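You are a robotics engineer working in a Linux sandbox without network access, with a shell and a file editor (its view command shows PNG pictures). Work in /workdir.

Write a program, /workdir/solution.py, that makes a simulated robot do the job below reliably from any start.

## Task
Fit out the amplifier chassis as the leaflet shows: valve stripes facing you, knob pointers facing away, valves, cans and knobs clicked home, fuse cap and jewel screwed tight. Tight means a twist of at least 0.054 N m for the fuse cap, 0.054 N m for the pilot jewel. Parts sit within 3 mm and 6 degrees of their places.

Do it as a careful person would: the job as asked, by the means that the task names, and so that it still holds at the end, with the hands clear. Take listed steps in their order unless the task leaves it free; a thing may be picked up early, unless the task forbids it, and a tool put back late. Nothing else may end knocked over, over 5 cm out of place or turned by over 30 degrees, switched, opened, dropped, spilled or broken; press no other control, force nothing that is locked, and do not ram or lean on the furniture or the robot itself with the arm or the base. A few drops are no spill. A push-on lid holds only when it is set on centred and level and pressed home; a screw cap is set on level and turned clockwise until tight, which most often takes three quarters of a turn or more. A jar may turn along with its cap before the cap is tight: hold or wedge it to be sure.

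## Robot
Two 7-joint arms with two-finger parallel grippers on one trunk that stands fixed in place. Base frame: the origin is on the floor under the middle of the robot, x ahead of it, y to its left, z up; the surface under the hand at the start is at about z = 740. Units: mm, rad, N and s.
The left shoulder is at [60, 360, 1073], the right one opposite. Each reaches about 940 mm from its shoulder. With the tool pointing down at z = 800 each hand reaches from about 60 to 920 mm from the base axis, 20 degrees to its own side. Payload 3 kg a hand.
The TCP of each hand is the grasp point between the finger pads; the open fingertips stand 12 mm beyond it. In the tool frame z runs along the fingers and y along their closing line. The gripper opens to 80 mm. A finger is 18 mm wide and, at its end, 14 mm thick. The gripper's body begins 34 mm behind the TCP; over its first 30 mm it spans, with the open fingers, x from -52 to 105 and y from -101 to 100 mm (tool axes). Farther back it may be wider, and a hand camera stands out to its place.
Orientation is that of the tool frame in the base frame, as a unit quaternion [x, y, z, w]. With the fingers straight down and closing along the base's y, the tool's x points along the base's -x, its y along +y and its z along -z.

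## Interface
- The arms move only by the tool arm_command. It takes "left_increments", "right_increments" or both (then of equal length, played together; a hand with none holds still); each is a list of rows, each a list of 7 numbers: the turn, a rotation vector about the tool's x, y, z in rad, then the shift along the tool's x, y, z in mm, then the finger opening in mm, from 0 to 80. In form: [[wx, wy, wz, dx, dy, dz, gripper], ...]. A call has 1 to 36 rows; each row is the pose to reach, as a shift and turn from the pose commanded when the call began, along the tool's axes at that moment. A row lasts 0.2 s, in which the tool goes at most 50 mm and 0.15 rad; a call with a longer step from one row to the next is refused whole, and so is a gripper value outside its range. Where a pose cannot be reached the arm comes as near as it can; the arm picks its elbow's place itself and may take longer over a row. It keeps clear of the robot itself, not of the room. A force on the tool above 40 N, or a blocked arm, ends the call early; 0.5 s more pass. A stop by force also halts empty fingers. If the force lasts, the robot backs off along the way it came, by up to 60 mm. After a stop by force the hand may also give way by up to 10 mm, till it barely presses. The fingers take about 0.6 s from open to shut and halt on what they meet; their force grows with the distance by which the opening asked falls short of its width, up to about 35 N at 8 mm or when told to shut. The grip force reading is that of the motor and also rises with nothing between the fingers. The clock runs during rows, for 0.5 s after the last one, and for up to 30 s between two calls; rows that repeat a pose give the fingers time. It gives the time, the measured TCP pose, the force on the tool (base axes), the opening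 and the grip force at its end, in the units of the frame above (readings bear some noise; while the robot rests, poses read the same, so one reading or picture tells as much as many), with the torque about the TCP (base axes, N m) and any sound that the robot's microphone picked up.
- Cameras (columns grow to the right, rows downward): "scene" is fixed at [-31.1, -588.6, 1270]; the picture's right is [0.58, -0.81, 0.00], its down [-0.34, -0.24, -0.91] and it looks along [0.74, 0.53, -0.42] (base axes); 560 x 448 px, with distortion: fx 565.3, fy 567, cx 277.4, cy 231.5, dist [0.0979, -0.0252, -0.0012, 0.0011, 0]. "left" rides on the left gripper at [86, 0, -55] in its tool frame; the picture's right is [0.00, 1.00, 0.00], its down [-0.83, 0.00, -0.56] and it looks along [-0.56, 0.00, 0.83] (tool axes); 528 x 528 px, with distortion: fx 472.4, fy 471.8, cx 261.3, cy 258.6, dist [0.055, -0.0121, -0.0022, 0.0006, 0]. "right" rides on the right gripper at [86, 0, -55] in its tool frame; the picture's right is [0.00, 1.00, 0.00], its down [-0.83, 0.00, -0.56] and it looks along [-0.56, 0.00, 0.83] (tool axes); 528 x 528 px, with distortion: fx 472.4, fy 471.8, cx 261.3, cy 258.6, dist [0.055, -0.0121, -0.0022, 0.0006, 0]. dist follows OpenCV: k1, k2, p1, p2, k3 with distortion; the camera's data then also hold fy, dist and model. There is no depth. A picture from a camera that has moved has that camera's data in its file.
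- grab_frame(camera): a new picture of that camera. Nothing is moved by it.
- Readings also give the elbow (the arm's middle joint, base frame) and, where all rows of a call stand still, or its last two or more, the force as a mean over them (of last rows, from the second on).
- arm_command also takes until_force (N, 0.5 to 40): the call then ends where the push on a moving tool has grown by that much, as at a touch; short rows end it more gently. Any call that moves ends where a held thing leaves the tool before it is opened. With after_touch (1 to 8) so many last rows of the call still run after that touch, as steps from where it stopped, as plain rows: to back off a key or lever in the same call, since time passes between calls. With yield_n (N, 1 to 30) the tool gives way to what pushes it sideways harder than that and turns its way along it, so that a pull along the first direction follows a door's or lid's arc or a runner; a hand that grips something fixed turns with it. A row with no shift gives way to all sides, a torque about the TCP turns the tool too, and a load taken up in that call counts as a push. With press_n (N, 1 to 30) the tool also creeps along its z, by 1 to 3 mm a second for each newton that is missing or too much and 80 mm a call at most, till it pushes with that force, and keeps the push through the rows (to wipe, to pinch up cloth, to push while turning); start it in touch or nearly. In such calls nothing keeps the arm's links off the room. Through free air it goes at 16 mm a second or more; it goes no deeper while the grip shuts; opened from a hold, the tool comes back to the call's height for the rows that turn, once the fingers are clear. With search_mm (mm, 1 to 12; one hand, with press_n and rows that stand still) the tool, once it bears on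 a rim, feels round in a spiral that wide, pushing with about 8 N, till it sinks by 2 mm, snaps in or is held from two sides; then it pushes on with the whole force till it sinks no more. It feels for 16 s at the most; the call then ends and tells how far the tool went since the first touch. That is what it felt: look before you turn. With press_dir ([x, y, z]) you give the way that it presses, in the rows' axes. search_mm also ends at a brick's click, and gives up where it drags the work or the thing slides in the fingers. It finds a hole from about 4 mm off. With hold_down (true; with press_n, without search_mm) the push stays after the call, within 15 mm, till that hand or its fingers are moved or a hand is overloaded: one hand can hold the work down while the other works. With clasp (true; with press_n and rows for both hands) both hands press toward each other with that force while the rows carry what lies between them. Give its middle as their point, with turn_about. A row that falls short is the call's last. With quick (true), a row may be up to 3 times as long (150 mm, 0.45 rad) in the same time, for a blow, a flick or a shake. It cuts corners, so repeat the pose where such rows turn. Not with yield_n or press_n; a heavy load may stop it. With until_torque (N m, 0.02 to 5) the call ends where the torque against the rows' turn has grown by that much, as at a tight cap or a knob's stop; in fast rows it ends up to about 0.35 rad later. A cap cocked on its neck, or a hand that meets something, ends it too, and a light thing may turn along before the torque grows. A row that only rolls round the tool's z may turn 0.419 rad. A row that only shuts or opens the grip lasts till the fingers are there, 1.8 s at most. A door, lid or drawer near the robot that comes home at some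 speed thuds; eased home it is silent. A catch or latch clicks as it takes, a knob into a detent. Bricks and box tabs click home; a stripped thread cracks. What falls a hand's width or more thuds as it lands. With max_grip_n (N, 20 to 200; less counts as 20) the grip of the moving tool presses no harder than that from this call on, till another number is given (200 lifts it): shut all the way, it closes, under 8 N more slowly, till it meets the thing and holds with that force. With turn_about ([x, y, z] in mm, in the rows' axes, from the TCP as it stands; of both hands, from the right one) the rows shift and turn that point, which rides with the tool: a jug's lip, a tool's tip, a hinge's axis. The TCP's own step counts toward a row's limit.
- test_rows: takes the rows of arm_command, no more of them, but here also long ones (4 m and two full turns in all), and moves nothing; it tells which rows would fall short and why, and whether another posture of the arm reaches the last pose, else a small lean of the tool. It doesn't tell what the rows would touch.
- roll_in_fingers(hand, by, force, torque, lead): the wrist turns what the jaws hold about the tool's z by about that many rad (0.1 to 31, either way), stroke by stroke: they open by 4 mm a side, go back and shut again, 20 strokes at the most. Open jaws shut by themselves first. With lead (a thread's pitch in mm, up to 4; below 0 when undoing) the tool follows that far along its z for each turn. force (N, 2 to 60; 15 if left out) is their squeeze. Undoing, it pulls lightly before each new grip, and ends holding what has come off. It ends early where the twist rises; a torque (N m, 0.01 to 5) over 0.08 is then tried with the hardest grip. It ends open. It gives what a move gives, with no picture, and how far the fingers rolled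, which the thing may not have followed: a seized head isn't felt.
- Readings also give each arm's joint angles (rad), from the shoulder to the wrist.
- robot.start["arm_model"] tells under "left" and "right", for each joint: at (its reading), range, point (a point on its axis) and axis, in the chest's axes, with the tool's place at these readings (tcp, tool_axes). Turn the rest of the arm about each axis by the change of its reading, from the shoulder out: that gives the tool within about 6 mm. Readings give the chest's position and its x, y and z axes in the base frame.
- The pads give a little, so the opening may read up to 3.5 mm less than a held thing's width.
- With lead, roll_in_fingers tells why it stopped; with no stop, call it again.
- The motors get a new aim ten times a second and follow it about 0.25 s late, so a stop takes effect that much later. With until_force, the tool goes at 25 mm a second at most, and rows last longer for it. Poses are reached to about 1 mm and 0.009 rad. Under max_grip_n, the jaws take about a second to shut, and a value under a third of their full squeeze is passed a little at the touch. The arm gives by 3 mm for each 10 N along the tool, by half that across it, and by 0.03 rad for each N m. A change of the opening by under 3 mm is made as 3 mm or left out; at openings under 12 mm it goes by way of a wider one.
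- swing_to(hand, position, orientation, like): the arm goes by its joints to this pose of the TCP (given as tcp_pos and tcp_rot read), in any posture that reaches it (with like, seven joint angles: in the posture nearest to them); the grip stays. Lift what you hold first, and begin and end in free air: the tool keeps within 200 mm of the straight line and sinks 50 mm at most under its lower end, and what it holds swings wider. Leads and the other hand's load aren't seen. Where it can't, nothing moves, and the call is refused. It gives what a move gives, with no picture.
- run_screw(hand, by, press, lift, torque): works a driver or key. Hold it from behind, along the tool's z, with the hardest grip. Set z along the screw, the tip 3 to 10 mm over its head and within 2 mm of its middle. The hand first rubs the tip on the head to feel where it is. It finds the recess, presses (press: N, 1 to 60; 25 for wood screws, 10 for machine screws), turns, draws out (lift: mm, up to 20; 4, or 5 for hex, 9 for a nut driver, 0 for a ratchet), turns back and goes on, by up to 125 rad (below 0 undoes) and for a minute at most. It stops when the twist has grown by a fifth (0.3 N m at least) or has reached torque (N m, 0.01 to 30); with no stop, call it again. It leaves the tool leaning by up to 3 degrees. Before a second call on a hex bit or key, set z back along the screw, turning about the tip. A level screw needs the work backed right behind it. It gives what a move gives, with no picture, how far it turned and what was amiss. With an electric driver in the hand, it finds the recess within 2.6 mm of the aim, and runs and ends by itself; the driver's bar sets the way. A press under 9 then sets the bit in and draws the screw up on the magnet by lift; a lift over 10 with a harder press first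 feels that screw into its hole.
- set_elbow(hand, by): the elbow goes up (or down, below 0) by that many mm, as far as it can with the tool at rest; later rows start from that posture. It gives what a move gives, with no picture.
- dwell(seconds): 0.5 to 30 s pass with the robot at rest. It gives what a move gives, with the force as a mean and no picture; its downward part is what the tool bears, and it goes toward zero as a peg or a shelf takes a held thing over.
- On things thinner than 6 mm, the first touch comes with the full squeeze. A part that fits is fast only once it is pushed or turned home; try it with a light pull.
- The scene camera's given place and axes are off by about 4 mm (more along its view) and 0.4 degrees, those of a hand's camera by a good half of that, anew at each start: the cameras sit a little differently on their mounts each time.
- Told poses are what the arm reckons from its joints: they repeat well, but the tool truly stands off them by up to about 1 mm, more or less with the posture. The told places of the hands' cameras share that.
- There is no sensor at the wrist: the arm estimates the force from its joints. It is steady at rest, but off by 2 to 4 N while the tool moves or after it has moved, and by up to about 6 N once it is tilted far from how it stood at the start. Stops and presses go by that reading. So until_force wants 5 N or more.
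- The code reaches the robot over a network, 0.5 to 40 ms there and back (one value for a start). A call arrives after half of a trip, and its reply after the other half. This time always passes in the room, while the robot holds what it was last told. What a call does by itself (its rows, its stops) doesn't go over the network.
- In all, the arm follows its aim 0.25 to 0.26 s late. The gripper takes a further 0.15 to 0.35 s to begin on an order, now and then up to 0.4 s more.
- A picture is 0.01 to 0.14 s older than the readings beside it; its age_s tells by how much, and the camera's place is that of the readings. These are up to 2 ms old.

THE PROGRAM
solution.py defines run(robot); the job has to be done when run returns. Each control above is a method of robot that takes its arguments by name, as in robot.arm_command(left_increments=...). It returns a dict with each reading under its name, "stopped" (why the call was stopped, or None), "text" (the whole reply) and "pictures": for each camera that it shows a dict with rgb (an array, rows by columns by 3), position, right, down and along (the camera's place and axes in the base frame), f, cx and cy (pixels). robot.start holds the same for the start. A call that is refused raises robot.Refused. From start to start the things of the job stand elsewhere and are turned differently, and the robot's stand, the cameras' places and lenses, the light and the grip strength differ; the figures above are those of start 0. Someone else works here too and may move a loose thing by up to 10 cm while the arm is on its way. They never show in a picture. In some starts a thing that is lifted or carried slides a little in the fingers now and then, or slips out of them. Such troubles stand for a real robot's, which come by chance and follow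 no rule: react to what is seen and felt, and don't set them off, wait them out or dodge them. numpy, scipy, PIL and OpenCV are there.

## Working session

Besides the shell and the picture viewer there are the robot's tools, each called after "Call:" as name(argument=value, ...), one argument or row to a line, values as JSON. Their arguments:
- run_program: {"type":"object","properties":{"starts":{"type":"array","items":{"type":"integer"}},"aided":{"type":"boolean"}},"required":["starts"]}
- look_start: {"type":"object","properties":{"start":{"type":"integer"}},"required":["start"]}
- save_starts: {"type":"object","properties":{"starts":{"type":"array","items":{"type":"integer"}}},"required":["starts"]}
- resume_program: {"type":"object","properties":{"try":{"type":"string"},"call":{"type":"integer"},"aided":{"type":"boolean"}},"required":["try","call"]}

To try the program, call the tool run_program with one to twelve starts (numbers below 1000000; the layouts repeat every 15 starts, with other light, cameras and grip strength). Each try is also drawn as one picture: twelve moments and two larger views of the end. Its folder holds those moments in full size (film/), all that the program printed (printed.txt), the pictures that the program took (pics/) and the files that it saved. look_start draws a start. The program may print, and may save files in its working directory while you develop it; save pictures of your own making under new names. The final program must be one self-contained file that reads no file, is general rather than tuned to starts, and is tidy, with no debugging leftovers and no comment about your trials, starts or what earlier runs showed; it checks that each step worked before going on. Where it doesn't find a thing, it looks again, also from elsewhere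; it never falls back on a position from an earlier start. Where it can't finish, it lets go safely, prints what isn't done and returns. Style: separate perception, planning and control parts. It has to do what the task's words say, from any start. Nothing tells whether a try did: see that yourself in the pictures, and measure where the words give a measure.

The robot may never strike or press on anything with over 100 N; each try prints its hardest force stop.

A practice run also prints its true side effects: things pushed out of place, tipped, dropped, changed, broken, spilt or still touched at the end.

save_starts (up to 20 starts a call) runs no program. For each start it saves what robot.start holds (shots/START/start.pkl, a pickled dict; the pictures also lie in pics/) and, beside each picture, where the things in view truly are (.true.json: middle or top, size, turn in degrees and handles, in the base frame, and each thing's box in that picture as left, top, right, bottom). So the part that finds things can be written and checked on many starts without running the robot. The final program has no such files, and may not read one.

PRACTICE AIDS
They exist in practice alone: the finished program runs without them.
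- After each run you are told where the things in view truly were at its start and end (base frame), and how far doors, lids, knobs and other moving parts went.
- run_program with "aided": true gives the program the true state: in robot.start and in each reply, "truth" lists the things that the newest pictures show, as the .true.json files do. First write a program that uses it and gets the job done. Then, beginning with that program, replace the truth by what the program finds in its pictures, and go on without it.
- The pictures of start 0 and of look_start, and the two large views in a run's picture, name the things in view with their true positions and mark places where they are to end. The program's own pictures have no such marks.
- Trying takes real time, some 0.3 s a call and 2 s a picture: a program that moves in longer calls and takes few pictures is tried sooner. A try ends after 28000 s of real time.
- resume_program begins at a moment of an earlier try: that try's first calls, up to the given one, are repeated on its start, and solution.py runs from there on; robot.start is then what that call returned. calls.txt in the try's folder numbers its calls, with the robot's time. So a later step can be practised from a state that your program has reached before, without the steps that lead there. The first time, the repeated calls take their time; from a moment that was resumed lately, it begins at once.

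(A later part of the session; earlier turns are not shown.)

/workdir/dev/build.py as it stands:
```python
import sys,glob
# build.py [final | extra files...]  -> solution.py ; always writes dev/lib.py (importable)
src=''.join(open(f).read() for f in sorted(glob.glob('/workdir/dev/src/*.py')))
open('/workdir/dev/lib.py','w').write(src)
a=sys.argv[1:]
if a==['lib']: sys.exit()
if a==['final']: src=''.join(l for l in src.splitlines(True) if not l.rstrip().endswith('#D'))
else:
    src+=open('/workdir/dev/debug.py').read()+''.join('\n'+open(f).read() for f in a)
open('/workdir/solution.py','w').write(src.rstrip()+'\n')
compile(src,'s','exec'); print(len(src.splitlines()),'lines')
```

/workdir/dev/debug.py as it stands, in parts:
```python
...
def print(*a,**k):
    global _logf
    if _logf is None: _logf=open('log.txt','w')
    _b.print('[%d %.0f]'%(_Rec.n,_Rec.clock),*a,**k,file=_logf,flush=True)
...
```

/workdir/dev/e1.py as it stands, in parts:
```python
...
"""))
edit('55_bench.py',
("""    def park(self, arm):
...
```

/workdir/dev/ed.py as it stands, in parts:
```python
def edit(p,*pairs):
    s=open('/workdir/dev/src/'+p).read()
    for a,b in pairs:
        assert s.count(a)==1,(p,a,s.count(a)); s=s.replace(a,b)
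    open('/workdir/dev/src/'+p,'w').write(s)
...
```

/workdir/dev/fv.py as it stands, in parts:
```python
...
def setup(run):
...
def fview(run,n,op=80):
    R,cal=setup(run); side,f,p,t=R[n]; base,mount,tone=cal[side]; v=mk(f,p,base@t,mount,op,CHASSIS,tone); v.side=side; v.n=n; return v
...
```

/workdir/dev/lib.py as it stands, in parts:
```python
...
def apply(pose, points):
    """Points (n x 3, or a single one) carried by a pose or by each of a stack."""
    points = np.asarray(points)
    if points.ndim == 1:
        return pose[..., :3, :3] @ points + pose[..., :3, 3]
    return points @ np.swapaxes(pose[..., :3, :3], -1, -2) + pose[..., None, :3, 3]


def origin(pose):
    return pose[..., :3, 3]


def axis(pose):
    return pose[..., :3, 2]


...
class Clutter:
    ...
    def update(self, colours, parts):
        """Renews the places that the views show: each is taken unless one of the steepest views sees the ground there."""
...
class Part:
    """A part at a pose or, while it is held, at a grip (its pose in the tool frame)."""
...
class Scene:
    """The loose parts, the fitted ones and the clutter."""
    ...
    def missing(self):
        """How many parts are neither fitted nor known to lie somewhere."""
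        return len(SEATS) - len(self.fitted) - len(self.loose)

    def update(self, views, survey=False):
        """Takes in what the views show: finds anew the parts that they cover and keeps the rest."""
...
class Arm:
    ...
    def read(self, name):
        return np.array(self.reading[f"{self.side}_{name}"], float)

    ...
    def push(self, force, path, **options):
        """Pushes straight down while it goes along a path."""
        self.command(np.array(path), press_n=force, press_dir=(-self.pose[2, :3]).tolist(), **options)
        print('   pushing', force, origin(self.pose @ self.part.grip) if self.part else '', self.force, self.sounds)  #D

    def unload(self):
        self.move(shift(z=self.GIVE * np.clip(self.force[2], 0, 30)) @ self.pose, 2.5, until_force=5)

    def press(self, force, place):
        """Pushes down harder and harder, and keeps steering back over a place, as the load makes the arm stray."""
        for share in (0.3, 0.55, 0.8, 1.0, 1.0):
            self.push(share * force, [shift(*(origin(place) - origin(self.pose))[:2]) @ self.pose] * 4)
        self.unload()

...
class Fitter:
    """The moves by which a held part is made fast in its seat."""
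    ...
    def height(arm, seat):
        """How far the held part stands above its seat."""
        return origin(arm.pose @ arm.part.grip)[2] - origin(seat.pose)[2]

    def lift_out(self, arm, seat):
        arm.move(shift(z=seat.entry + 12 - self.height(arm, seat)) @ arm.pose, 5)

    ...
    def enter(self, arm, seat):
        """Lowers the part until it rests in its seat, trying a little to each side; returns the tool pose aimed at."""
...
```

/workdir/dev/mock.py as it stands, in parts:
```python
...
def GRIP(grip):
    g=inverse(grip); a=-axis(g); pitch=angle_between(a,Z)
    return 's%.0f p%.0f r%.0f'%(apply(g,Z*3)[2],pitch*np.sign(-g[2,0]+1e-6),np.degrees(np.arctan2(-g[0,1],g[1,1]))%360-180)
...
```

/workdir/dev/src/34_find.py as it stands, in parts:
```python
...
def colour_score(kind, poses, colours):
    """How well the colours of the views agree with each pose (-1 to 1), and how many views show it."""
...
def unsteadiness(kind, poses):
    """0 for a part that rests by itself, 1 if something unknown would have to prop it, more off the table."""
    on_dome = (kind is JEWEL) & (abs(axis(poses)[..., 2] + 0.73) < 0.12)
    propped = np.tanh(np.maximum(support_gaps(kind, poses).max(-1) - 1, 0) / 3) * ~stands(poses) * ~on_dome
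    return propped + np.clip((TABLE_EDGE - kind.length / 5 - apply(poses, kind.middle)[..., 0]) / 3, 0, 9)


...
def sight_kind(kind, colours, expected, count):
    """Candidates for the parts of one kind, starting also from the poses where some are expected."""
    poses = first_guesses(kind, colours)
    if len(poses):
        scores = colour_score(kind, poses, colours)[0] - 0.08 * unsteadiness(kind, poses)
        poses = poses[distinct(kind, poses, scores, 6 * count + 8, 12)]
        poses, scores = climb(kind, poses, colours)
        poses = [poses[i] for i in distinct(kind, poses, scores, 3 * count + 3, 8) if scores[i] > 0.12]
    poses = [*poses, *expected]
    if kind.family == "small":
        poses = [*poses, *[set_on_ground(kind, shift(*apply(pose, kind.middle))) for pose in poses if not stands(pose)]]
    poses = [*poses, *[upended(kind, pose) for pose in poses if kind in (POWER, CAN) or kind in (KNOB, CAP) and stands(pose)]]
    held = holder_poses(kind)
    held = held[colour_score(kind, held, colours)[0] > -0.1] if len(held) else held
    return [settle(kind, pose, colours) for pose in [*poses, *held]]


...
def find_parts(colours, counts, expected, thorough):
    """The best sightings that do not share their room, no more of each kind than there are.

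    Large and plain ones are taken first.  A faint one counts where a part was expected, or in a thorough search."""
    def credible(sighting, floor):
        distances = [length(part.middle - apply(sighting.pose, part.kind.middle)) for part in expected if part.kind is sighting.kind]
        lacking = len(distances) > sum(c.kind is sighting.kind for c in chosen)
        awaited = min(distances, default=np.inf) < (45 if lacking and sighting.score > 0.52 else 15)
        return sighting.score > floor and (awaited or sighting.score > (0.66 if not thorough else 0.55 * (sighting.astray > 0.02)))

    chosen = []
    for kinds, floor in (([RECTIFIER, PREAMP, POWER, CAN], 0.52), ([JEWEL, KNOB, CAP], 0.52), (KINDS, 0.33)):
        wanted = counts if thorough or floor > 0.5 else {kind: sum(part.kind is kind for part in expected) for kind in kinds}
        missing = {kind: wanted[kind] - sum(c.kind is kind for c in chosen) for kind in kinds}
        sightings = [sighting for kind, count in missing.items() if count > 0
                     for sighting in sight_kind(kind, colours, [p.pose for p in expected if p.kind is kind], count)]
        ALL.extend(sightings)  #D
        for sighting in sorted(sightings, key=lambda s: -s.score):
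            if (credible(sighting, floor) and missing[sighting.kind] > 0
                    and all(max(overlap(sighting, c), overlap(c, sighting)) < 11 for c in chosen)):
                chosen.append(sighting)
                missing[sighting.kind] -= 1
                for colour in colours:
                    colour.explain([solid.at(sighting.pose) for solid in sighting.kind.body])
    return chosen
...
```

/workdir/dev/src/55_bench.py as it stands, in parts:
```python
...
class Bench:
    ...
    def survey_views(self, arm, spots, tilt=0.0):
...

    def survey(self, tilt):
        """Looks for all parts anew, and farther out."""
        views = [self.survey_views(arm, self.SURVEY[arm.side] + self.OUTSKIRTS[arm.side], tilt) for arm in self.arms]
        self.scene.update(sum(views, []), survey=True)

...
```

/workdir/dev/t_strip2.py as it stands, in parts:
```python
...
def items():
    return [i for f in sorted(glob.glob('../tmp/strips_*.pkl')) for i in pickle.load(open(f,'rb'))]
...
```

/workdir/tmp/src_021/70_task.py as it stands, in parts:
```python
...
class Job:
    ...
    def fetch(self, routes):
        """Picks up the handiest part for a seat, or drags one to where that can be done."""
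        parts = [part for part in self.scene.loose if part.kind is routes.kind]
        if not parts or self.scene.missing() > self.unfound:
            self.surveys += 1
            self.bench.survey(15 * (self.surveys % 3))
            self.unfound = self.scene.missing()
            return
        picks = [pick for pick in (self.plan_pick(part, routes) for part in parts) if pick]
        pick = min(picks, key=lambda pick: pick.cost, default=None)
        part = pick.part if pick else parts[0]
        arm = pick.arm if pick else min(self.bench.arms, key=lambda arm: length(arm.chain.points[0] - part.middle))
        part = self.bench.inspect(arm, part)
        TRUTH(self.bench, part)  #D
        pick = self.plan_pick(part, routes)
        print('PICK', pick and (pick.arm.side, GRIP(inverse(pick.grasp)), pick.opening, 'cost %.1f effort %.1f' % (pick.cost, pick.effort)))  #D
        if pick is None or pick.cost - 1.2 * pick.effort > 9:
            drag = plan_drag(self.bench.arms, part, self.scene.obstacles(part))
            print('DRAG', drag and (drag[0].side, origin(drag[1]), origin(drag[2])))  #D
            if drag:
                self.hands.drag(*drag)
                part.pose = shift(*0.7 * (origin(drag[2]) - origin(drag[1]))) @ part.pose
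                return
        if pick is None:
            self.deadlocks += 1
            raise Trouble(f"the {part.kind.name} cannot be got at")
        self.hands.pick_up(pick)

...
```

```bash
cd /workdir/dev; cat > /tmp/e2.py <<'EOF'
from ed import edit
edit('34_find.py',
('''        scores = colour_score(kind, poses, colours)[0] - 0.08 * unsteadiness(kind, poses)
''','''        scores, seen = colour_score(kind, poses, colours)
        scores = np.minimum(scores, scores * seen / 0.8) - 0.08 * unsteadiness(kind, poses)
'''),
('''        sightings = [sighting for kind, count in missing.items() if count > 0
                     for sighting in sight_kind(kind, colours, [p.pose for p in expected if p.kind is kind], count)]
''','''        spare = 3 if thorough and floor < 0.5 else 0
        sightings = [sighting for kind, count in missing.items() if count > 0
                     for sighting in sight_kind(kind, colours, [p.pose for p in expected if p.kind is kind], count + spare)]
'''))
EOF
PYTHONPATH=. python3 /tmp/e2.py; python3 build.py lib; OMP_NUM_THREADS=1 python3 t_far.py | head -8; bash rundet.sh > ../tmp/det_after.txt 2>&1; diff <(sed 's/^[0-9]* [0-9.]* [0-9.]* /   /' ../tmp/det_before.txt | grep -v rivals) <(sed 's/^[0-9]* [0-9.]* [0-9.]* /   /' ../tmp/det_after.txt | grep -v rivals); grep -c "MISS\|EXTRA" ../tmp/det_before.txt ../tmp/det_after.txt
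```

```text
1.5669491291046143 []
[('fuse cap', np.float64(0.56), array([ 77.2, 625.5, -54.8])), ('fuse cap', np.float64(0.48), array([ 77.2, 622.4, -54.8])), ('fuse cap', np.float64(0.44), array([-127.8,  612.2,  -52.5])), ('fuse cap', np.float64(0.44), array([-127.6,  611.5,  -52.5])), ('fuse cap', np.float64(0.4), array([-132.8,  606.3,  -52.5])), ('fuse cap', np.float64(0.38), array([-128.4,  611.6,  -52.5]))]
[(-56.0, [[-204.0, -741.0], [336.0, 739.0]]), (-50.0, [[-204.0, -741.0], [336.0, 739.0]]), (-46.0, [[-204.0, -741.0], [336.0, 739.0]]), (-10.0, [[-204.0, -741.0], [336.0, 739.0]])]
0.3 0.6 0.0 [ 90.1 625.  -48.6] [1.  0.1 0. ]
0.3 0.6 0.0 [ 93.2 614.9 -47.7] [ 1.  -0.1 -0. ]
0.3 0.59 0.0 [ 69.8 643.2 -48.4] [-0.1  1.   0. ]
0.28 0.56 0.0 [ 78.2 638.  -47.7] [ 0.3  1.  -0. ]
0.28 0.56 0.0 [ 68.3 643.5 -48.2] [-0.3  0.9  0. ]
../tmp/det_before.txt:1
../tmp/det_after.txt:1
```

```bash
cd /workdir/dev; cat > t_far3.py <<'EOF'
from fv import *
import time
np.set_printoptions(precision=0,suppress=True,linewidth=200)
run='021_start154'; R,cal=setup(run); ns=[n for n in R if 247<=n][:10]; print(ns,[R[n][0][0] for n in ns])
V=[fview(run,n,44 if R[n][0]=='left' else 46) for n in ns]
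sc=Scene(); sc.fitted={s:Part(s.kind,s.pose) for s in SEATS[:3]}
t=time.time(); f=sc.update(V,survey=True); print(time.time()-t,[(p.kind.name,p.middle) for p in f])
for s in sorted([s for s in ALL if s.kind is POWER],key=lambda s:-s.score)[:6]: print(round(s.score,2),round(s.colour,2),round(s.edges,2),apply(s.pose,s.kind.middle),axis(s.pose))
EOF
OMP_NUM_THREADS=1 python3 t_far3.py
```

```text
[247, 249, 252, 254, 257, 259, 262, 264, 266, 268] ['l', 'l', 'r', 'r', 'r', 'r', 'l', 'l', 'l', 'l']
11.5796217918396 [('screening can', array([ 142., -263.,  -32.])), ('preamp valve', array([-190.,  176.,  -45.])), ('preamp valve', array([ 41., 255., -13.])), ('screening can', array([ 111., -423.,  -44.])), ('rectifier valve', array([-177.,  208.,  -38.])), ('pilot jewel', array([-182., -274.,  -55.])), ('pointer knob', array([ -32., -348.,  -42.])), ('pointer knob', array([-159., -344.,  -42.])), ('fuse cap', array([ 77., 625., -55.])), ('pointer knob', array([-142., -244.,  -42.])), ('pointer knob', array([  53., -418.,  -53.])), ('power valve', array([-108.,  589.,  -49.])), ('mains fuse', array([  31., -245.,  -37.]))]
0.55 0.33 0.38 [-108.  589.  -49.] [ 1. -1. -0.]
0.53 0.34 0.37 [-108.  589.  -49.] [ 1. -1. -0.]
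0.38 0.2 0.28 [-150.  628.  -49.] [-1.  1.  0.]
0.37 0.2 0.27 [-150.  628.  -49.] [-1.  1.  0.]
0.31 0.29 0.17 [-120.  633.  -49.] [0. 1. 0.]
0.3 0.6 0.0 [ 95. 615. -48.] [ 1. -0.  0.]
```

```bash
cd /workdir/dev; cat > /tmp/e3.py <<'EOF'
from ed import edit
edit('55_bench.py',
('''    def survey(self, tilt):
        """Looks for all parts anew, and farther out."""
        views = [self.survey_views(arm, self.SURVEY[arm.side] + self.OUTSKIRTS[arm.side], tilt) for arm in self.arms]
''','''    def survey(self, tilt, wide):
        """Looks for all parts anew; a wide survey takes in the far ends of the bench."""
        views = [self.survey_views(arm, self.SURVEY[arm.side] + wide * self.OUTSKIRTS[arm.side], tilt) for arm in self.arms]
'''))
edit('70_task.py',('self.bench.survey(15 * (self.surveys % 3))','self.bench.survey(15 * (self.surveys % 3), wide=self.surveys % 2 == 0)'))
EOF
PYTHONPATH=. python3 /tmp/e3.py; python3 build.py lib; cat mock.py | head -150; cat runmock.sh
```

```text
"""Kinematic mock: python3 mock.py LAYOUT SEED [slip probability] ; log in tmp/mock_L_S.txt"""
import sys,types,time,pickle,traceback,builtins
import numpy as np
import lib; from lib import *; from rec import records
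KN={k.name:k for k in KINDS}
st,seed=int(sys.argv[1]),int(sys.argv[2]); SLIP=float(sys.argv[3]) if len(sys.argv)>3 else 0.0
rng=np.random.default_rng(seed); logf=open(f'/workdir/tmp/mock_{st}_{seed}.txt','w')
np.set_printoptions(precision=1,suppress=True,linewidth=200)
class Refused(Exception): pass
class Thing:
    def __init__(s,kind,pose): s.kind,s.pose,s.by,s.seat,s.turned=kind,pose,{},None,0.0
    middle=property(lambda s:apply(s.pose,s.kind.middle))
    def solids(s): return [b.at(s.pose) for b in s.kind.body]
class Robot:
    Refused=Refused
    def __init__(s):
        s.start=records(f'/workdir/runs/008_start{st}')[0][2]; s.C=pickle.load(open(f'/workdir/tmp/set{st}.pkl','rb'))['left']['C']
        s.things=[Thing(KN[n],p@turn(Z,rng.uniform(0,360))) for n,p,*_ in pickle.load(open(f'/workdir/tmp/det{st}.pkl','rb'))]
        s.clutter=pickle.load(open(f'/workdir/tmp/clut{st}.pkl','rb')); s.clock=0; s.n=0; s.pics=0; s.events=[]; s.arm={}; s.cpu=time.process_time(); s.cputot=0
        for side in ('left','right'):
            a=Arm(s,side); a.reckon_from(s.C); s.arm[side]=types.SimpleNamespace(chain=a.chain,pose=a.pose,joints=a.joints,opening=80.0,side=side,twist=0.0,force=0.0)
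    def tick(s): c=time.process_time()-s.cpu; s.clock+=min(c,30); s.cputot+=c
    def note(s,*a): s.events.append(a[0]); log('   !!',*a)
    def held(s,a): return next((t for t in s.things if a.side in t.by),None)
    def reply(s,stopped=None,text=''):
        r=dict(stopped=stopped,text=text,clock=s.clock,pictures={}); s.n+=1
        for side,a in s.arm.items():
            T=s.C@a.pose; r.update({side+'_tcp_pos':origin(T),side+'_tcp_rot':Rotation.from_matrix(T[:3,:3]).as_quat(),side+'_joint angles':a.joints,side+'_opening':a.opening,side+'_force':[0,0,a.force],side+'_wrist_torque':[0,0,a.twist]})
        s.cpu=time.process_time(); return r
    def grab_frame(s,camera):
        s.tick(); s.pics+=1; p=dict(s.start['pictures'][camera]); p['rgb']=np.full((528,528,3),100,np.uint8); r=s.reply(); r['pictures']={camera:p}; return r
    def set_elbow(s,hand,by):
        s.tick(); a=s.arm[hand]; ch=a.chain; j=a.joints[None].copy(); z0=ch.forward(j)[1][0,3,2]; free=np.ones((1,7),bool); n=0
        for n in range(80):
            t,p,ax=ch.forward(j); J=np.concatenate([np.cross(ax[0],origin(t[0])-p[0])/300,ax[0]],1); null=np.linalg.svd(J.T)[2][-1]
            c=[j+sg*0.06*null for sg in (1,-1)]; c=[q+ch.step(q,a.pose[None],free)[0] for q in c]; z=[ch.forward(q)[1][0,3,2] for q in c]; k=int(np.argmax(z))
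            if z[k]<p[0,3,2]+0.3 or z[k]>z0+by+3 or (c[k]<ch.range[0]+0.03).any() or (c[k]>ch.range[1]-0.03).any(): break
            j=c[k]
        a.joints=j[0]; s.clock+=0.7+0.05*n; s.elbows=getattr(s,'elbows',0)+1
        return s.reply()
    def roll_in_fingers(s,hand,by,force,torque,lead):
        s.tick(); a=s.arm[hand]; t=min(s.things,key=lambda u:length(u.middle-origin(a.pose))); s.clock+=8
        if t.turned>=720: return s.reply('the twist at the wrist rose')
        t.turned+=20; s.rest(t); return s.reply()
    def swing_to(s,hand,position,orientation,like):
        a=s.arm[hand]; T=inverse(s.C)@frame(Rotation.from_quat(orientation).as_matrix(),position); a.joints=a.chain.solve(T[None],np.array(like))[0][0]; s.place(a,T); s.note('swing'); return s.reply()
    def seat_at(s,t):
        for seat in SEATS:
            if seat.kind is t.kind and length((origin(t.pose)-origin(seat.pose))[:2])<6 and axis(t.pose)[2]>0.98 and origin(t.pose)[2]-origin(seat.pose)[2]<seat.entry+2: return seat
    def sink(s,t):
        "how far the held thing is below where it would touch"
        seat=s.seat_at(t)
        if seat:
            h=origin(t.pose)[2]-origin(seat.pose)[2]
            if t.seat: return -h
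            ok=length((origin(t.pose)-origin(seat.pose))[:2])<seat.play*1.3
            return ({CLICKED:7,DROPPED:0,SCREWED:3-min(t.turned,720)/240}[seat.fastening] if ok else seat.entry)-h
        P=t.kind.lowest_line(t.pose); return (ground_level(P)-P[:,2]).max()
    def place(s,a,pose):
        t=s.held(a)
        if t is not None and len(t.by)==1:
            new=pose@t.by[a.side]
            if s.seat_at(t): t.turned+=-wrap(heading(new)-heading(t.pose))
            t.pose=new
        a.pose=pose
    def bump(s,a):
        o=s.arm['left' if a.side=='right' else 'right']; t=s.held(a)
        solids=FIXTURES+s.clutter.footprints+[b for u in s.things if u is not t for b in u.solids()]+hand_solids(o.pose,o.opening)+link_solids(o.chain,o.joints)
        c=clearance(a.pose[None],hand_points(a.opening),solids,1)[0]
        if c<-1.5: s.why=[(i-len(solids),q.bounds.mean(0)) for i,q in enumerate(solids) if clearance(a.pose[None],hand_points(a.opening),[q],1)[0]<-1.5]
        if t is not None and not s.seat_at(t) and len(t.by)==1 and origin(t.pose)[2]>30 and origin(a.pose)[2]>60:
            c=min(c,clearance(t.pose[None],t.kind.points,solids[:-14],1)[0])
        return c
    def jaws(s,a,o):
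        t=s.held(a)
        if t is not None:
            if o>t.kind.width:
                del t.by[a.side]; a.opening=o; a.twist=0
                if not t.by: s.rest(t)
            return
        if o<a.opening-1:
            for t in s.things:
                g=inverse(a.pose)@t.pose; sp=apply(g,np.linspace(0,1,60)[:,None]*Z*t.kind.length)
                d=np.hypot(np.maximum(abs(sp[:,0])-9,0),np.maximum(abs(sp[:,2]-3)-9,0)); i=d.argmin()
                if d[i]<1 and abs(sp[i,1])<a.opening/2 and o<t.kind.width:
                    station=held_at(g); off=abs(apply(g,station)[1])
                    if off>4: s.note('offcentre grasp',t.kind.name,off)
                    if not t.by and not s.seat_at(t):
                        g=frame_along(axis(g)*[1,0,1],g[:3,0],apply(g,station)*[1,0,1])@shift(*-station)
                        ab=shift(z=3); g=ab@turn(Y,rng.normal(0,1.5))@inverse(ab)@g
                    t.by[a.side]=g; a.opening=t.kind.width-1; return
        a.opening=o
    def rest(s,t):
        seat=s.seat_at(t)
        if seat:
            if seat.fastening==DROPPED or (seat.fastening==SCREWED and t.turned>=720): t.seat=seat
            if t.seat: t.pose=seat.pose@turn(Z,heading(inverse(seat.pose)@t.pose))
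            return
        if s.sink(t)<-6: s.note('drop',t.kind.name,s.sink(t))
        ring=[h for h in holder_poses(t.kind) if length(origin(h)-origin(t.pose))<8]
        if axis(t.pose)[2]<-0.88 and t.kind.family=='small': t.pose=frame_along(-Z,t.pose[:3,0],origin(t.pose))
        elif axis(t.pose)[2]>(0.88 if t.kind.family=='small' else 0.96) and (ring or t.kind.family in('small','can')):
            t.pose=frame_along(Z,t.pose[:3,0],origin(ring[0]) if ring else origin(t.pose))
            if ring: return
        else:
            ax=unit(axis(t.pose)*[1,1,0]+1e-3*X); t.pose=frame_along(ax,t.pose[:3,0],t.middle)@shift(*-t.kind.middle)
        t.pose=set_on_ground(t.kind,t.pose)
    def arm_command(s,until_force=None,press_n=None,press_dir=None,search_mm=None,max_grip_n=None,**kw):
        s.tick(); (k,rows),=kw.items(); a=s.arm[k.split('_')[0]]; rows=np.array(rows,float)
        assert 1<=len(rows)<=36 and np.isfinite(rows).all()
        poses=a.pose@frame(rotation(rows[:,:3]),rows[:,3:6]); d,ang=gap(np.r_[[a.pose],poses[:-1]],poses)
        if d.max()>50 or np.radians(ang.max())>0.15 or rows[:,6].max()>80: s.note('refused',d.max(),ang.max()); raise Refused('step')
        s.clock+=0.5+(np.maximum(d/25,0.2).sum() if until_force else 0.2*len(rows)); text=''; stopped=None; a.force=0
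        if abs(rows[0,6]-a.opening)>2 and d.max()<0.1: s.clock+=0.7
        s.jaws(a,rows[0,6]); t=s.held(a)
        if t is not None and d.sum()>50 and len(t.by)==1 and not s.seat_at(t) and rng.random()<SLIP:
            if rng.random()<0.3:
                del t.by[a.side]; t.pose=t.pose@turn(X,rng.normal(0,40)); s.note('SLIP OUT',t.kind.name,t.middle); s.rest(t); a.opening=0; return s.reply('left the hand')
            ab=shift(z=3); t.by[a.side]=shift(rng.normal(0,2),0,rng.uniform(0,5))@ab@turn(Y,rng.normal(0,6))@inverse(ab)@t.by[a.side]; s.note('slide',t.kind.name)
        dragged=None
        if t is None and a.opening<1: dragged=min(s.things,key=lambda u:min(b.distance(apply(a.pose,Z*12)[None])[0] for b in u.solids()))
        if dragged is not None and min(b.distance(apply(a.pose,Z*12)[None])[0] for b in dragged.solids())>30: dragged=None
        worst=9
        for pose in poses:
            j=a.chain.follow(blend(a.pose,pose,np.array([0,0.5,1])),a.joints)
            if j is None: s.note('out of reach',a.side,np.round(a.joints,2).tolist()); break
            j=j[-1:]
            before=a.pose; a.joints=j[0]; s.place(a,pose)
            if dragged is not None:
                if press_n:
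                    ab=frame_along(Z,axis(dragged.pose),dragged.middle)[:3,:3]; m=(origin(pose)-origin(before))@ab*[0.9,0.5,0]
                    dragged.pose=set_on_ground(dragged.kind,shift(*ab@m)@dragged.pose)
                elif until_force and min(b.distance(apply(a.pose,Z*12)[None])[0] for b in dragged.solids())<0.5: stopped='touch'; break
                continue
            if t is not None and len(t.by)==1 and origin(pose)[2]<origin(before)[2]-0.01 and s.sink(t)>0 and not press_n and not t.turned>1:
                if not until_force and s.sink(t)>2: s.note('ram',t.kind.name,s.sink(t))
                if until_force: s.place(a,shift(z=s.sink(t))@a.pose); stopped='touch'; break
            worst=min(worst,s.bump(a))
        if worst<-1.5: s.note('collision',a.side,'%.1f'%worst,origin(a.pose),getattr(s,'why',0)); s.why=0
        if t is not None and s.seat_at(t):
            seat=s.seat_at(t)
            if press_n and press_n>20 and seat.fastening==CLICKED and not t.seat and abs(wrap(heading(t.pose)-heading(seat.pose)))<(5 if t.kind.family=='valve' else 999):
                s.place(a,shift(z=origin(seat.pose)[2]-origin(t.pose)[2])@a.pose); t.seat=seat; text='heard: snap'
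            if seat.fastening==SCREWED: a.twist=0.2*(t.turned>725)
        elif t is not None: t.seat=None; t.turned=0
        return s.reply(stopped,text)
R=Robot()
def log(*a,**k): builtins.print('[%d %.0f]'%(R.n,R.clock),*a,file=logf,flush=True)
def nearest(kind,pose): return min((t for t in R.things if t.kind is kind),key=lambda t:length(t.middle-apply(pose,kind.middle)))
def seen(t,like,mm=0.25,deg=0.3):
# runmock.sh SEED SLIP layouts...
export OMP_NUM_THREADS=1; s=$1; p=$2; shift; shift; echo "$@" | tr ' ' '\n' | xargs -P2 -I{} python3 mock.py {} $s $p 2>&1
```

```bash
cd /workdir/dev; cat src/42_grasps.py src/44_moves.py
```

```text
# =============================================================================
# Planning: grasps
# =============================================================================

STANDOFF = 50.0
PLAY = 12.0             # by how much the jaws are wider than a part when they come or go
CORD_HEIGHT = 10.0      # fingers that shut lower than this among clutter may catch a cord that the part hides


def hand_room(tools, opening, obstacles, enough=12.0, floor=0.0):
    """Clearance of a hand at tool poses, its body needing more than its fingers; exact only above the floor."""
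    room = clearance(tools, finger_points(round(opening)), obstacles, enough)
    left = room > floor
    room[left] = np.minimum(room[left], clearance(tools[left], HAND_POINTS, obstacles, enough + 1) - 1)
    return room


def approach_room(tools, opening, obstacles, enough=12.0, floor=0.0):
    """Clearance of a hand on its straight way in to tool poses."""
    room = np.full(len(tools), enough)
    for back in (0, 10, 22, 36, STANDOFF):
        left = room > floor
        room[left] = np.minimum(room[left], hand_room(tools[left] @ shift(z=-back), opening, obstacles, enough, floor))
    return room


def outside_hand(kind, grasps):
    return grasps[clearance(grasps, HAND_POINTS, kind.body) > 4]


@cache
def final_grasps(kind):
    """Grasps in which a part can be fitted, and the hand's camera sees its mark."""
    if kind is KNOB:
        return grasp_poses(*grid([kind.crown], (0, -12, 12, -20), np.arange(0, 360, 15)))
    rolls = (0, -12, 12, -25, 25, -38, 38) if kind in MARKED else np.arange(0, 360, 30)
    grasps = grasp_poses(*grid([kind.crown], [0], rolls))
    return np.r_[grasps, upended(kind, np.eye(4)) @ grasps] if kind is FUSE else grasps


def is_final(kind, grasp):
    """Whether a grasp is near enough to a final one."""
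    station = apply(grasp, Z * PAD_MIDDLE)[2] - kind.crown
    pitch, roll = np.degrees(np.arctan2([-grasp[2, 0], grasp[0, 1]], [-grasp[2, 2], -grasp[1, 1]]))
    from_above = -12 < station < 8 and (-26 if kind is KNOB else -15) < pitch < 16
    return from_above and not by_its_ends(inverse(grasp)) and (kind.family != "valve" or abs(roll) < 50)


def plan_seating(arm, seat, grip, obstacles, floor=0.5):
    """The tool pose that best puts a part so gripped on its seat, and how far it can be screwed from there; or None."""
    yaws = np.zeros(1) if seat.kind in MARKED else np.arange(360.0, 0.0, -5.0)
    tools = seat.pose @ turn(Z, yaws) @ inverse(grip)
    room = hand_room(tools, seat.kind.width + (PLAY if seat.fastening == SCREWED else 8), obstacles, 8)
    if room.max() < floor or not is_final(seat.kind, inverse(grip)):
        return None
    joints, strain = postures(arm, tools, obstacles, shift(z=seat.entry + 25) @ tools)
    costs = np.where(room > floor, strain + 5 / np.maximum(room, floor), np.inf)
    for stroke in (120, 90, 60, 30) if seat.fastening == SCREWED else (0,):
        window = (np.arange(len(yaws))[:, None] + np.arange(stroke // 5 + 1)) % len(yaws)
        smooth = abs(np.diff(joints[window], axis=1)).max((1, 2), initial=0) < 0.5
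        worst = np.where(smooth, costs[window].max(1), np.inf)
        if worst.min() < (4 if stroke > 30 else np.inf):
            return tools[worst.argmin()], stroke
    return None


def twisting_room(tools, kind, obstacles):
    """How much room there is at tool poses to try a part's twist: for the jaws to open, and for the hand to turn on."""
    opening = kind.width + PLAY
    to_open = clearance(tools, finger_points(round(opening)), obstacles, 15)
    return np.minimum(to_open, 2.5 * hand_room(tools @ turn(Z, 9), opening, obstacles))


def share_part(kind, held, visits):
    """Clearance between a hand that holds a part and then leaves, and another that comes to each of some grasps."""
    opening = kind.width + PLAY
    room = approach_room(visits, opening, hand_solids(held, opening), floor=2)
    for back in (20, STANDOFF):
        left = room > 2
        room[left] = np.minimum(room[left], hand_room(visits[left], opening, hand_solids(held @ shift(z=-back), opening), floor=2))
    return room


@cache
def relay_grasps(kind):
    """Grasps in which a long part is passed on (the final ones first), and which pairs of them go together."""
    rolls, foot = np.arange(0, 360, 45), kind.waists[0]
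    others = [grasp_poses(*grid([kind.crown], (0, -90), rolls)), grasp_poses(*grid([foot], (90, 135, 180), rolls))]
    grasps = np.concatenate([final_grasps(kind), outside_hand(kind, np.concatenate(others))])
    return grasps, np.array([share_part(kind, grasp, grasps) > 3 for grasp in grasps])


def upright_attitudes(kind, grasp):
    """Tilts and poses in which a hand can leave a part on the ground so that it comes to stand."""
    righting = unit(np.cross(axis(grasp), -Z))
    for tilt in (0, 10, 20) if kind.family == "small" else (0,):
        tilted = turn(righting, tilt)
        tilted = shift(z=-kind.lowest_line(tilted)[:, 2].min()) @ tilted
        if angle_between(axis(tilted @ grasp), -Z) < 58 and apply(tilted @ grasp, hand_points(kind.width + PLAY))[..., 2].min() > 1:
            yield tilt, tilted


def lying_attitudes(kind, grasp):
    """Tilts and poses in which a hand can lay a part down, if need be with one end raised."""
    lying = inverse(frame_along((0.3 * grasp[:3, 0] - axis(grasp)) * [1, 1, 0], Z, kind.middle))
    for tilt in (0, 12, 24):
        tilted = turn(Y, tilt * np.sign(axis(grasp)[2])) @ lying
        tilted = shift(z=-kind.lowest_line(tilted)[:, 2].min()) @ tilted
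        if apply(tilted @ grasp, HAND_POINTS)[..., 2].min() > 3:
            yield tilt, tilted


class Routes:
    """For one seat: which final grasps each arm can use, and how many handovers other grasps are from them."""

    def __init__(self, arms, seat, obstacles):
        self.kind, finals = seat.kind, final_grasps(seat.kind)
        tried = inverse(finals if seat.kind in MARKED else finals[:1])
        self.usable = {arm.side: np.resize([bool(plan_seating(arm, seat, grip, obstacles, 2)) for grip in tried], len(finals))
                       for arm in arms}
        self.by_hand = seat.kind.family != "small"
        if self.by_hand:
            self.grasps, pairs = relay_grasps(seat.kind)
            self.steps = {side: np.r_[np.where(usable, 0.0, np.inf), np.full(len(self.grasps) - len(finals), np.inf)]
                          for side, usable in self.usable.items()}
            for side, other in [("left", "right"), ("right", "left")] * 3:
                self.steps[side] = np.minimum(self.steps[side], 1 + np.where(pairs, self.steps[other], np.inf).min(1))

    def visits(self, guest, held):
        """Grasps for the guest to take over a held part, the best first, and the handovers that they cost."""
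        room = share_part(self.kind, held, self.grasps)
        cost = np.where(room > 3, 1 + self.steps[guest.side] + 1 / np.maximum(room, 3), np.inf) + np.arange(len(room)) / 1000
        order = np.argsort(cost)[:np.isfinite(cost).sum()]
        return self.grasps[order], cost[order]

    def effort(self, arm, guest, part, grasp):
        """Roughly how many changes of grip lie between picking a part in this grasp and fitting it."""
        known, askew = part.marked or self.kind not in MARKED, gap(final_grasps(self.kind), grasp)[1]
        if known and is_final(self.kind, grasp) and self.usable[arm.side][askew.argmin()]:
            return askew.min() / 20
        if not self.by_hand:
            changes = [first + tilt / 20 for first, attitudes in ((1.5, upright_attitudes), (4, lying_attitudes))
                       for tilt, _ in itertools.islice(attitudes(self.kind, grasp), 1)]
            return min(changes, default=9)
        guesses = [0] if known else (0, 50, -50)
        return np.mean([min(self.visits(guest, turn(Z, -guess) @ grasp)[1].min(initial=9), 9) for guess in guesses])


def pick_grasps(part, skews):
    """Grasps from above for a part as it lies or stands, and how much less sure each is than the best.

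    Jaws that come skewed turn the part square to themselves as they shut."""
    kind = part.kind
    up = inverse(part.pose)[:3, :3] @ Z
    facing_up = np.degrees(np.arctan2(up[1], up[0]))
    if kind.family == "small":
        pitches, backs = (12, 20, 28, 36, 44, 52, 62, 75, 90, 105, 120), (0, 2.5, 5.5)
    else:
        pitches, backs = (30, 45, 60, 75, 90, 105, 120, 135), (0, 3, 6.9 if kind is FUSE else 5.5)
    if stands(part.pose):
        rolls = np.arange(0, 360, 30 if kind in (CAP, JEWEL) else 15)
        stations, pitches = [kind.crown, kind.crown + 5, *[w for w in kind.waists if w > 40]], [0, *pitches[:6]]
    else:
        rolls, stations = facing_up + np.arange(-40, 41, 10), kind.waists
    station, pitch, roll, back, skew, mirrored = grid(stations, pitches, rolls, backs, skews, (0, 1))
    grasps = grasp_poses(station, pitch * (1 - 2 * mirrored), roll + 180 * mirrored) @ shift(z=-back) @ turn(Z, skew)
    if on_its_head(part.pose):
        grasps = upended(kind, np.eye(4)) @ grasps
    lean = angle_between(axis(part.pose @ grasps), -Z)
    sideways = np.degrees(np.arcsin(np.clip(abs((part.pose @ grasps)[:, 2, 1]), 0, 1)))
    overhang = np.maximum(abs(station - kind.length / 2) - (kind.length / 2 - 14), 0) * (kind.length > 60)
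    high_up = stands(part.pose) & (station > kind.crown)
    doubt = back / 3.5 + abs(skew) / 8 + (lean / 50) ** 2 + sideways / 25 + overhang / 6 + 0.8 * high_up
    keep = (lean < 62) & ~((pitch == 0) & (mirrored == 1)) & ~(stands(part.pose) & (station + back > kind.crown + 6.5))
    keep[keep] = clearance(grasps[keep], HAND_POINTS, kind.body) > 4
    return grasps[keep], doubt[keep]


@dataclass
class Pick:
    arm: object
    part: Part
    grasp: np.ndarray
    opening: float
    cost: float
    effort: float


def clear_grasps(part, obstacles, skews=(0,)):
    """The grasps for which the hand has room, the surest first, with their openings and costs."""
    grasps, doubt = pick_grasps(part, skews)
    tools = part.pose @ grasps
    ground = [solid for solid in obstacles if solid in (TABLE, MAT)]
    others = [solid for solid in obstacles if solid not in ground and solid.distance(part.middle[None])[0] < 330]
    if any(isinstance(solid, Footprint) and solid.distance(part.middle[None])[0] < part.kind.length / 2 + 10 for solid in others):
        doubt = doubt + 1.5 * (CORD_HEIGHT - clearance(tools, finger_points(round(part.kind.width)), [TABLE], CORD_HEIGHT))
    shuts = clearance(tools, finger_points(round(part.kind.width)), others + ground, 1) > 0
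    costs, openings = np.full(len(grasps), np.inf), np.zeros(len(grasps))
    for play in (14, 9, 5):
        opening, left = part.kind.width + play, np.flatnonzero(shuts & (costs > doubt + 6 / (play / 2)))
        above = hand_room(tools[left], opening, ground, 4)
        left, above = left[above > 0.6], above[above > 0.6]
        room = np.minimum(approach_room(tools[left], opening, others, 7, 0.8), play / 2 - 11 * abs(grasps[left, 2, 1]))
        cost = np.where(room > 0.8, doubt[left] + 6 / np.maximum(room, 0.8) + 1 / (above + 0.5), np.inf)
        better = cost < costs[left]
        costs[left[better]], openings[left[better]] = cost[better], opening
    order = np.argsort(costs)[:np.isfinite(costs).sum()]
    return grasps[order], openings[order], costs[order]


def end_grasps(part, obstacles):
    """Grasps from above that take a small lying part by its ends or corners, with their openings and costs."""
    kind, others = part.kind, [solid for solid in obstacles if solid not in (TABLE, MAT)]
    yaw, lean, back = grid(np.add.outer((90, 270), np.arange(-50, 51, 10)).ravel(), (0, -15, 15, -30, 30), (0, 2.5, 5))
    tools = frame_along(Z, axis(part.pose), part.middle) @ turn(Z, yaw) @ turn(Y, lean) @ FLIP @ shift(z=-PAD_MIDDLE - back)
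    opening = np.hypot(kind.length, kind.width) + 4
    room = np.min([approach_room(tools, opening, others, 7), hand_room(tools, kind.width, others),
                   3 * hand_room(tools, opening, [TABLE, MAT])], 0)
    costs = 6 / np.maximum(room, 1) + back / 3.5 + abs(lean) / 30 + 2 * abs(np.sin(2 * np.radians(yaw)))
    grasps = inverse(part.pose) @ tools
    keep = (room > 1) & [by_its_ends(grip) for grip in inverse(grasps)]
    return grasps[keep], np.full(keep.sum(), opening), costs[keep]


def plan_pick(arms, part, obstacles, effort):
    """The best way for either arm to pick a part up, or None."""
    found = clear_grasps(part, obstacles)
    if found[2].min(initial=np.inf) > 7 and not stands(part.pose):
        found = clear_grasps(part, obstacles, (0, -12, 12))
    found = [column[:250] for column in found]
    if found[2].min(initial=np.inf) > 7 and not stands(part.pose) and part.kind.family == "small":
        found = map(np.concatenate, zip(found, end_grasps(part, obstacles)))
    grasps, openings, costs = found
    if not len(grasps):
        return None
    tools, best = part.pose @ grasps, None
    for arm, guest in (arms, arms[::-1]):
        total = costs + 0.6 * postures(arm, tools, obstacles, tools @ shift(z=-STANDOFF), shift(z=STANDOFF) @ tools)[1]
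        for i in np.argsort(total)[:None if part.kind.family == "small" else 60]:
            if total[i] < (best.cost if best else np.inf):
                changes = effort(arm, guest, part, grasps[i])
                if best is None or total[i] + 1.2 * changes < best.cost:
                    best = Pick(arm, part, grasps[i], openings[i], total[i] + 1.2 * changes, changes)
    return best


# =============================================================================
# Planning: lifting, dragging and setting down
# =============================================================================

def inset(points, level):
    """How far points lie inside the outline of what has its top at this level."""
    support = min(SUPPORTS, key=lambda solid: abs(origin(solid.pose)[2] + solid.half[2] - level))
    return (support.half[:2] - abs(points - origin(support.pose))[..., :2]).min(-1)


def plan_lift(arm, obstacles):
    """The way up for a part just taken: straight, but out from under what overhangs it and in from the table's edge."""
    part, (distances, headings, heights) = arm.part, grid((0, 20, 40, 70), np.arange(0, 360, 30), (7, 22))
    keep = ((distances > 0) | (headings == 0)) & ((heights > 20) | ~stands(part.pose) | (part.kind.family == "small"))
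    asides, out = circle(distances[keep, None], headings[keep]), heights[keep, None] * Z
    corners = np.stack([0 * out, out, asides + out + 8 * Z, asides + 70 * Z], 1)
    ways = shift(*np.moveaxis(corners, -1, 0)) @ arm.pose
    legs = blend(ways[:, 1:3, None], ways[:, 2:, None], np.linspace(0, 1, 11))
    hand, load = hand_points(part.kind.width), apply(part.grip, part.kind.points)
    hand_gap, load_gap, overhead = (clearance(legs.reshape(-1, 4, 4), points, solids, 10).reshape(legs.shape[:3])
                                    for points, solids in ((hand, obstacles), (load, obstacles), (np.r_[hand, load], [LEAFLET])))
    squeeze = np.maximum(4 - overhead[:, 1].min(1), 0) + sum(np.maximum(min(room[0, 0, 0] - 1, enough) - room.min((1, 2)), 0)
                                                             for room, enough in ((hand_gap, 6), (load_gap, 4)))
    brink = np.maximum(TABLE_EDGE + 100 - (part.middle + asides)[:, 0], 0)
    order = np.argsort(length(asides) / 25 + out[:, 2] / 50 + 3 * squeeze + brink / 10)
    return next((ways[i] for i in order if arm.chain.follow(np.concatenate([ways[i, :1], *legs[i]]), arm.joints) is not None), ways[0])


def free_drags(part, obstacles):
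    """Moves (along and across its axis) that a part can make on the ground, the shortest first, and their frame."""
    about = frame_along(Z, axis(part.pose), part.middle)
    distances, level, moves = np.arange(0.0, 170.0, 4.0), ground_level(part.middle), []
    for direction in circle(1, np.add.outer((0, 180), (0, -7, 7, -15, 15, -30, 30, -60, 60, 90)).ravel()):
        steps = distances[:, None] * (about[:3, :3] @ direction)
        room = clearance(shift(*(steps + 2.5 * Z).T) @ part.pose, part.kind.points, obstacles, 5)
        inside = inset(part.middle + steps, level)
        free = np.logical_and.accumulate((room > min(room[0], 0) - 1.5) & (inside > min(inside[0], 18) - 1))
        moves += [distances[i] * direction for i in (3, 5, 8, 11, 15, 20, 26, 33, 42) if free[i]]
    return sorted(moves, key=lambda move: length(move * [1, 1.6, 0])), about


def plan_drag(arms, part, obstacles):
    """How to drag a part with the shut fingers to where it can be picked: an arm and tool poses, or None.

    Across its axis the part rolls, and goes half as far as the fingers: so it is moved only a little at a time."""
    moves, about = free_drags(part, obstacles)
    best_cost, best = np.inf, None
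    for move in moves:
        cost = length(move) / 25
        if cost > best_cost - 1.5:
            break
        cost += clear_grasps(Part(part.kind, shift(*about[:3, :3] @ move) @ part.pose), obstacles)[2].min(initial=np.inf)
        if cost < best_cost:
            whole = move * min(1, 13 / max(abs(move[1]), 1e-6))
            strokes = (plan_drag_stroke(arms, part, about, share * whole, obstacles)
                       for share in (1, 0.6, 0.3) if share * length(whole) > 9)
            stroke = next(filter(None, strokes), None)
            best_cost, best = (cost, stroke) if stroke else (best_cost, best)
    return best


def plan_drag_stroke(arms, part, about, move, obstacles):
    """The arm that best drags a part by this move, and its poses at the start and at the end; or None."""
    shares = np.array([0, -0.25, 0.25, *(part.kind is FUSE) * [-0.45, 0.45, -0.6, 0.6]])
    offset, yaw, lean = grid(shares * part.kind.length, np.arange(0, 360, 15), (0, -20, 20))
    spots = apply(part.pose, part.kind.middle + offset[:, None] * Z) + Z * part.kind.width / 2 - about[:3, 1] * move[1] / 2
    starts = shift(*spots.T) @ turn(Z, yaw) @ turn(Y, lean) @ FLIP @ shift(z=-12)
    travel = about[:3, :3] @ (move * [1, 2, 0])
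    room = np.min([hand_room(shift(*travel * done) @ starts, 0, obstacles) for done in np.linspace(0, 1, 5)], 0)
    cost = 12 / np.maximum(room, 0.1) + abs(offset) / 15 + abs(lean) / 20
    best_cost, best, starts, cost = np.inf, None, starts[room > 2], cost[room > 2]
    for arm in arms if len(starts) else ():
        total = cost + postures(arm, starts, obstacles, shift(z=STANDOFF) @ starts, shift(*travel) @ starts)[1]
        if total.min() < best_cost:
            best_cost, best = total.min(), (arm, starts[total.argmin()], shift(*travel) @ starts[total.argmin()])
    return best


def resting_poses(part, obstacles):
    """Ways to leave the held part, the handiest first: upright if the grip allows it, lying, or with one end raised.

    Each is a stack of poses in the open, with their costs."""
    kind, tool = part.kind, inverse(part.grip)
    others = [solid for solid in obstacles if solid not in (TABLE, MAT)]
    spots = np.stack(grid(np.arange(-140, 221, 20), np.arange(-340, 341, 20), [MAT_LEVEL]), -1)
    spots = spots[cloud_clearance(spots[:, None] + 12 * Z, others, 50) > kind.width / 2 + 12]
    yaws = turn(Z, np.arange(0, 360, 30))

    def spread(attitude):
        poses = (shift(*spots.T)[:, None] @ yaws @ attitude).reshape(-1, 4, 4)
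        on_mat = inset(apply(poses, [0 * Z, kind.length * Z]), MAT_LEVEL).min(1)
        room = np.minimum(clearance(poses, kind.points, others, 70), on_mat + 5)
        return poses[room > 12], 40 / room[room > 12]

    for _, attitude in upright_attitudes(kind, tool):
        holders = holder_poses(kind)
        if len(holders):
            holders = holders[clearance(shift(z=18) @ holders, kind.points, obstacles) > 1]
            yield (holders[:, None] @ yaws).reshape(-1, 4, 4), np.zeros(len(yaws) * len(holders))
        else:
            yield spread(attitude)
    for _, attitude in lying_attitudes(kind, tool):
        yield spread(attitude)


def plan_set_down(arm, arms, obstacles, effort):
    """The pose at which the held part is best left to be picked up again (if effort is given), or None."""
    part, others = arm.part, [solid for solid in obstacles if solid not in (TABLE, MAT)]
    for poses, costs in resting_poses(part, obstacles):
        tools = poses @ inverse(part.grip)
        clear = clearance(tools, HAND_POINTS, [TABLE, MAT], 6) > 3
        clear[clear] = clearance(tools[clear], finger_points(round(part.kind.width + PLAY)), [MAT], 2) > -4
        clear[clear] = approach_room(tools[clear], part.kind.width + PLAY, others, floor=5) > 5
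        if clear.any():
            poses, tools = poses[clear], tools[clear]
            costs = costs[clear] + postures(arm, tools, obstacles, shift(z=STANDOFF) @ tools, tools @ shift(z=-STANDOFF))[1]
            if np.isfinite(costs).any():
                return best_to_pick(part, poses, costs, arms, obstacles, effort) if effort else poses[costs.argmin()]
    return None


def best_to_pick(part, poses, costs, arms, obstacles, effort):
    """Of some cheap and unlike poses for a part, the one from which it is best picked up again."""
    best_cost, best = np.inf, None
    for _ in range(12):
        i = costs.argmin()
        if not np.isfinite(costs[i]) or best_cost < 4:
            break
        pick = plan_pick(arms, Part(part.kind, poses[i], marked=part.marked), obstacles, effort)
        total = pick.cost + 2 * pick.effort if pick else 50
        if total < best_cost:
            best_cost, best = total, poses[i]
        distances, angles = gap(poses[i], poses)
        costs = np.where(angles < 50, costs + np.where(distances < 120, np.inf, 3), costs)
    return best
```

```bash
cd /workdir/dev; python3 build.py; cat >> ../solution.py <<'EOF'

ONLY=[5]
def ab_push(self, arm, seat, goal):
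    for trial in range(8):
        method = ('new','old','new','old','new','old','new','new')[trial]
        arm.sounds.clear(); h0=self.height(arm, seat); p0=origin(arm.pose)
        if method=='new': arm.press(26, goal)
        else: arm.push(26,[arm.pose]*8); arm.unload()
        ok=any("snap" in s or "click" in s for s in arm.sounds)
        msg='AB %s %s %s touch %.1f to %.1f off %s -> %s %s'%(arm.side,method,'OK' if ok else 'STUCK',h0,self.height(arm,seat),(p0-origin(goal))[:2],(origin(arm.pose)-origin(goal))[:2],GRIP(arm.part.grip))
        print(msg); _b.print(msg)
        if trial==7: return
        try:
            self.lift_out(arm, seat); print('lifted',arm.force,arm.reading['stopped'])
            goal=self.enter(arm, seat)
        except Trouble as t:
            _b.print('END',t); print('END',t); raise SystemError('end')
Fitter.push_home=ab_push
EOF
python3 -c "import ast;ast.parse(open('/workdir/solution.py').read())"
```

```text
2803 lines
```

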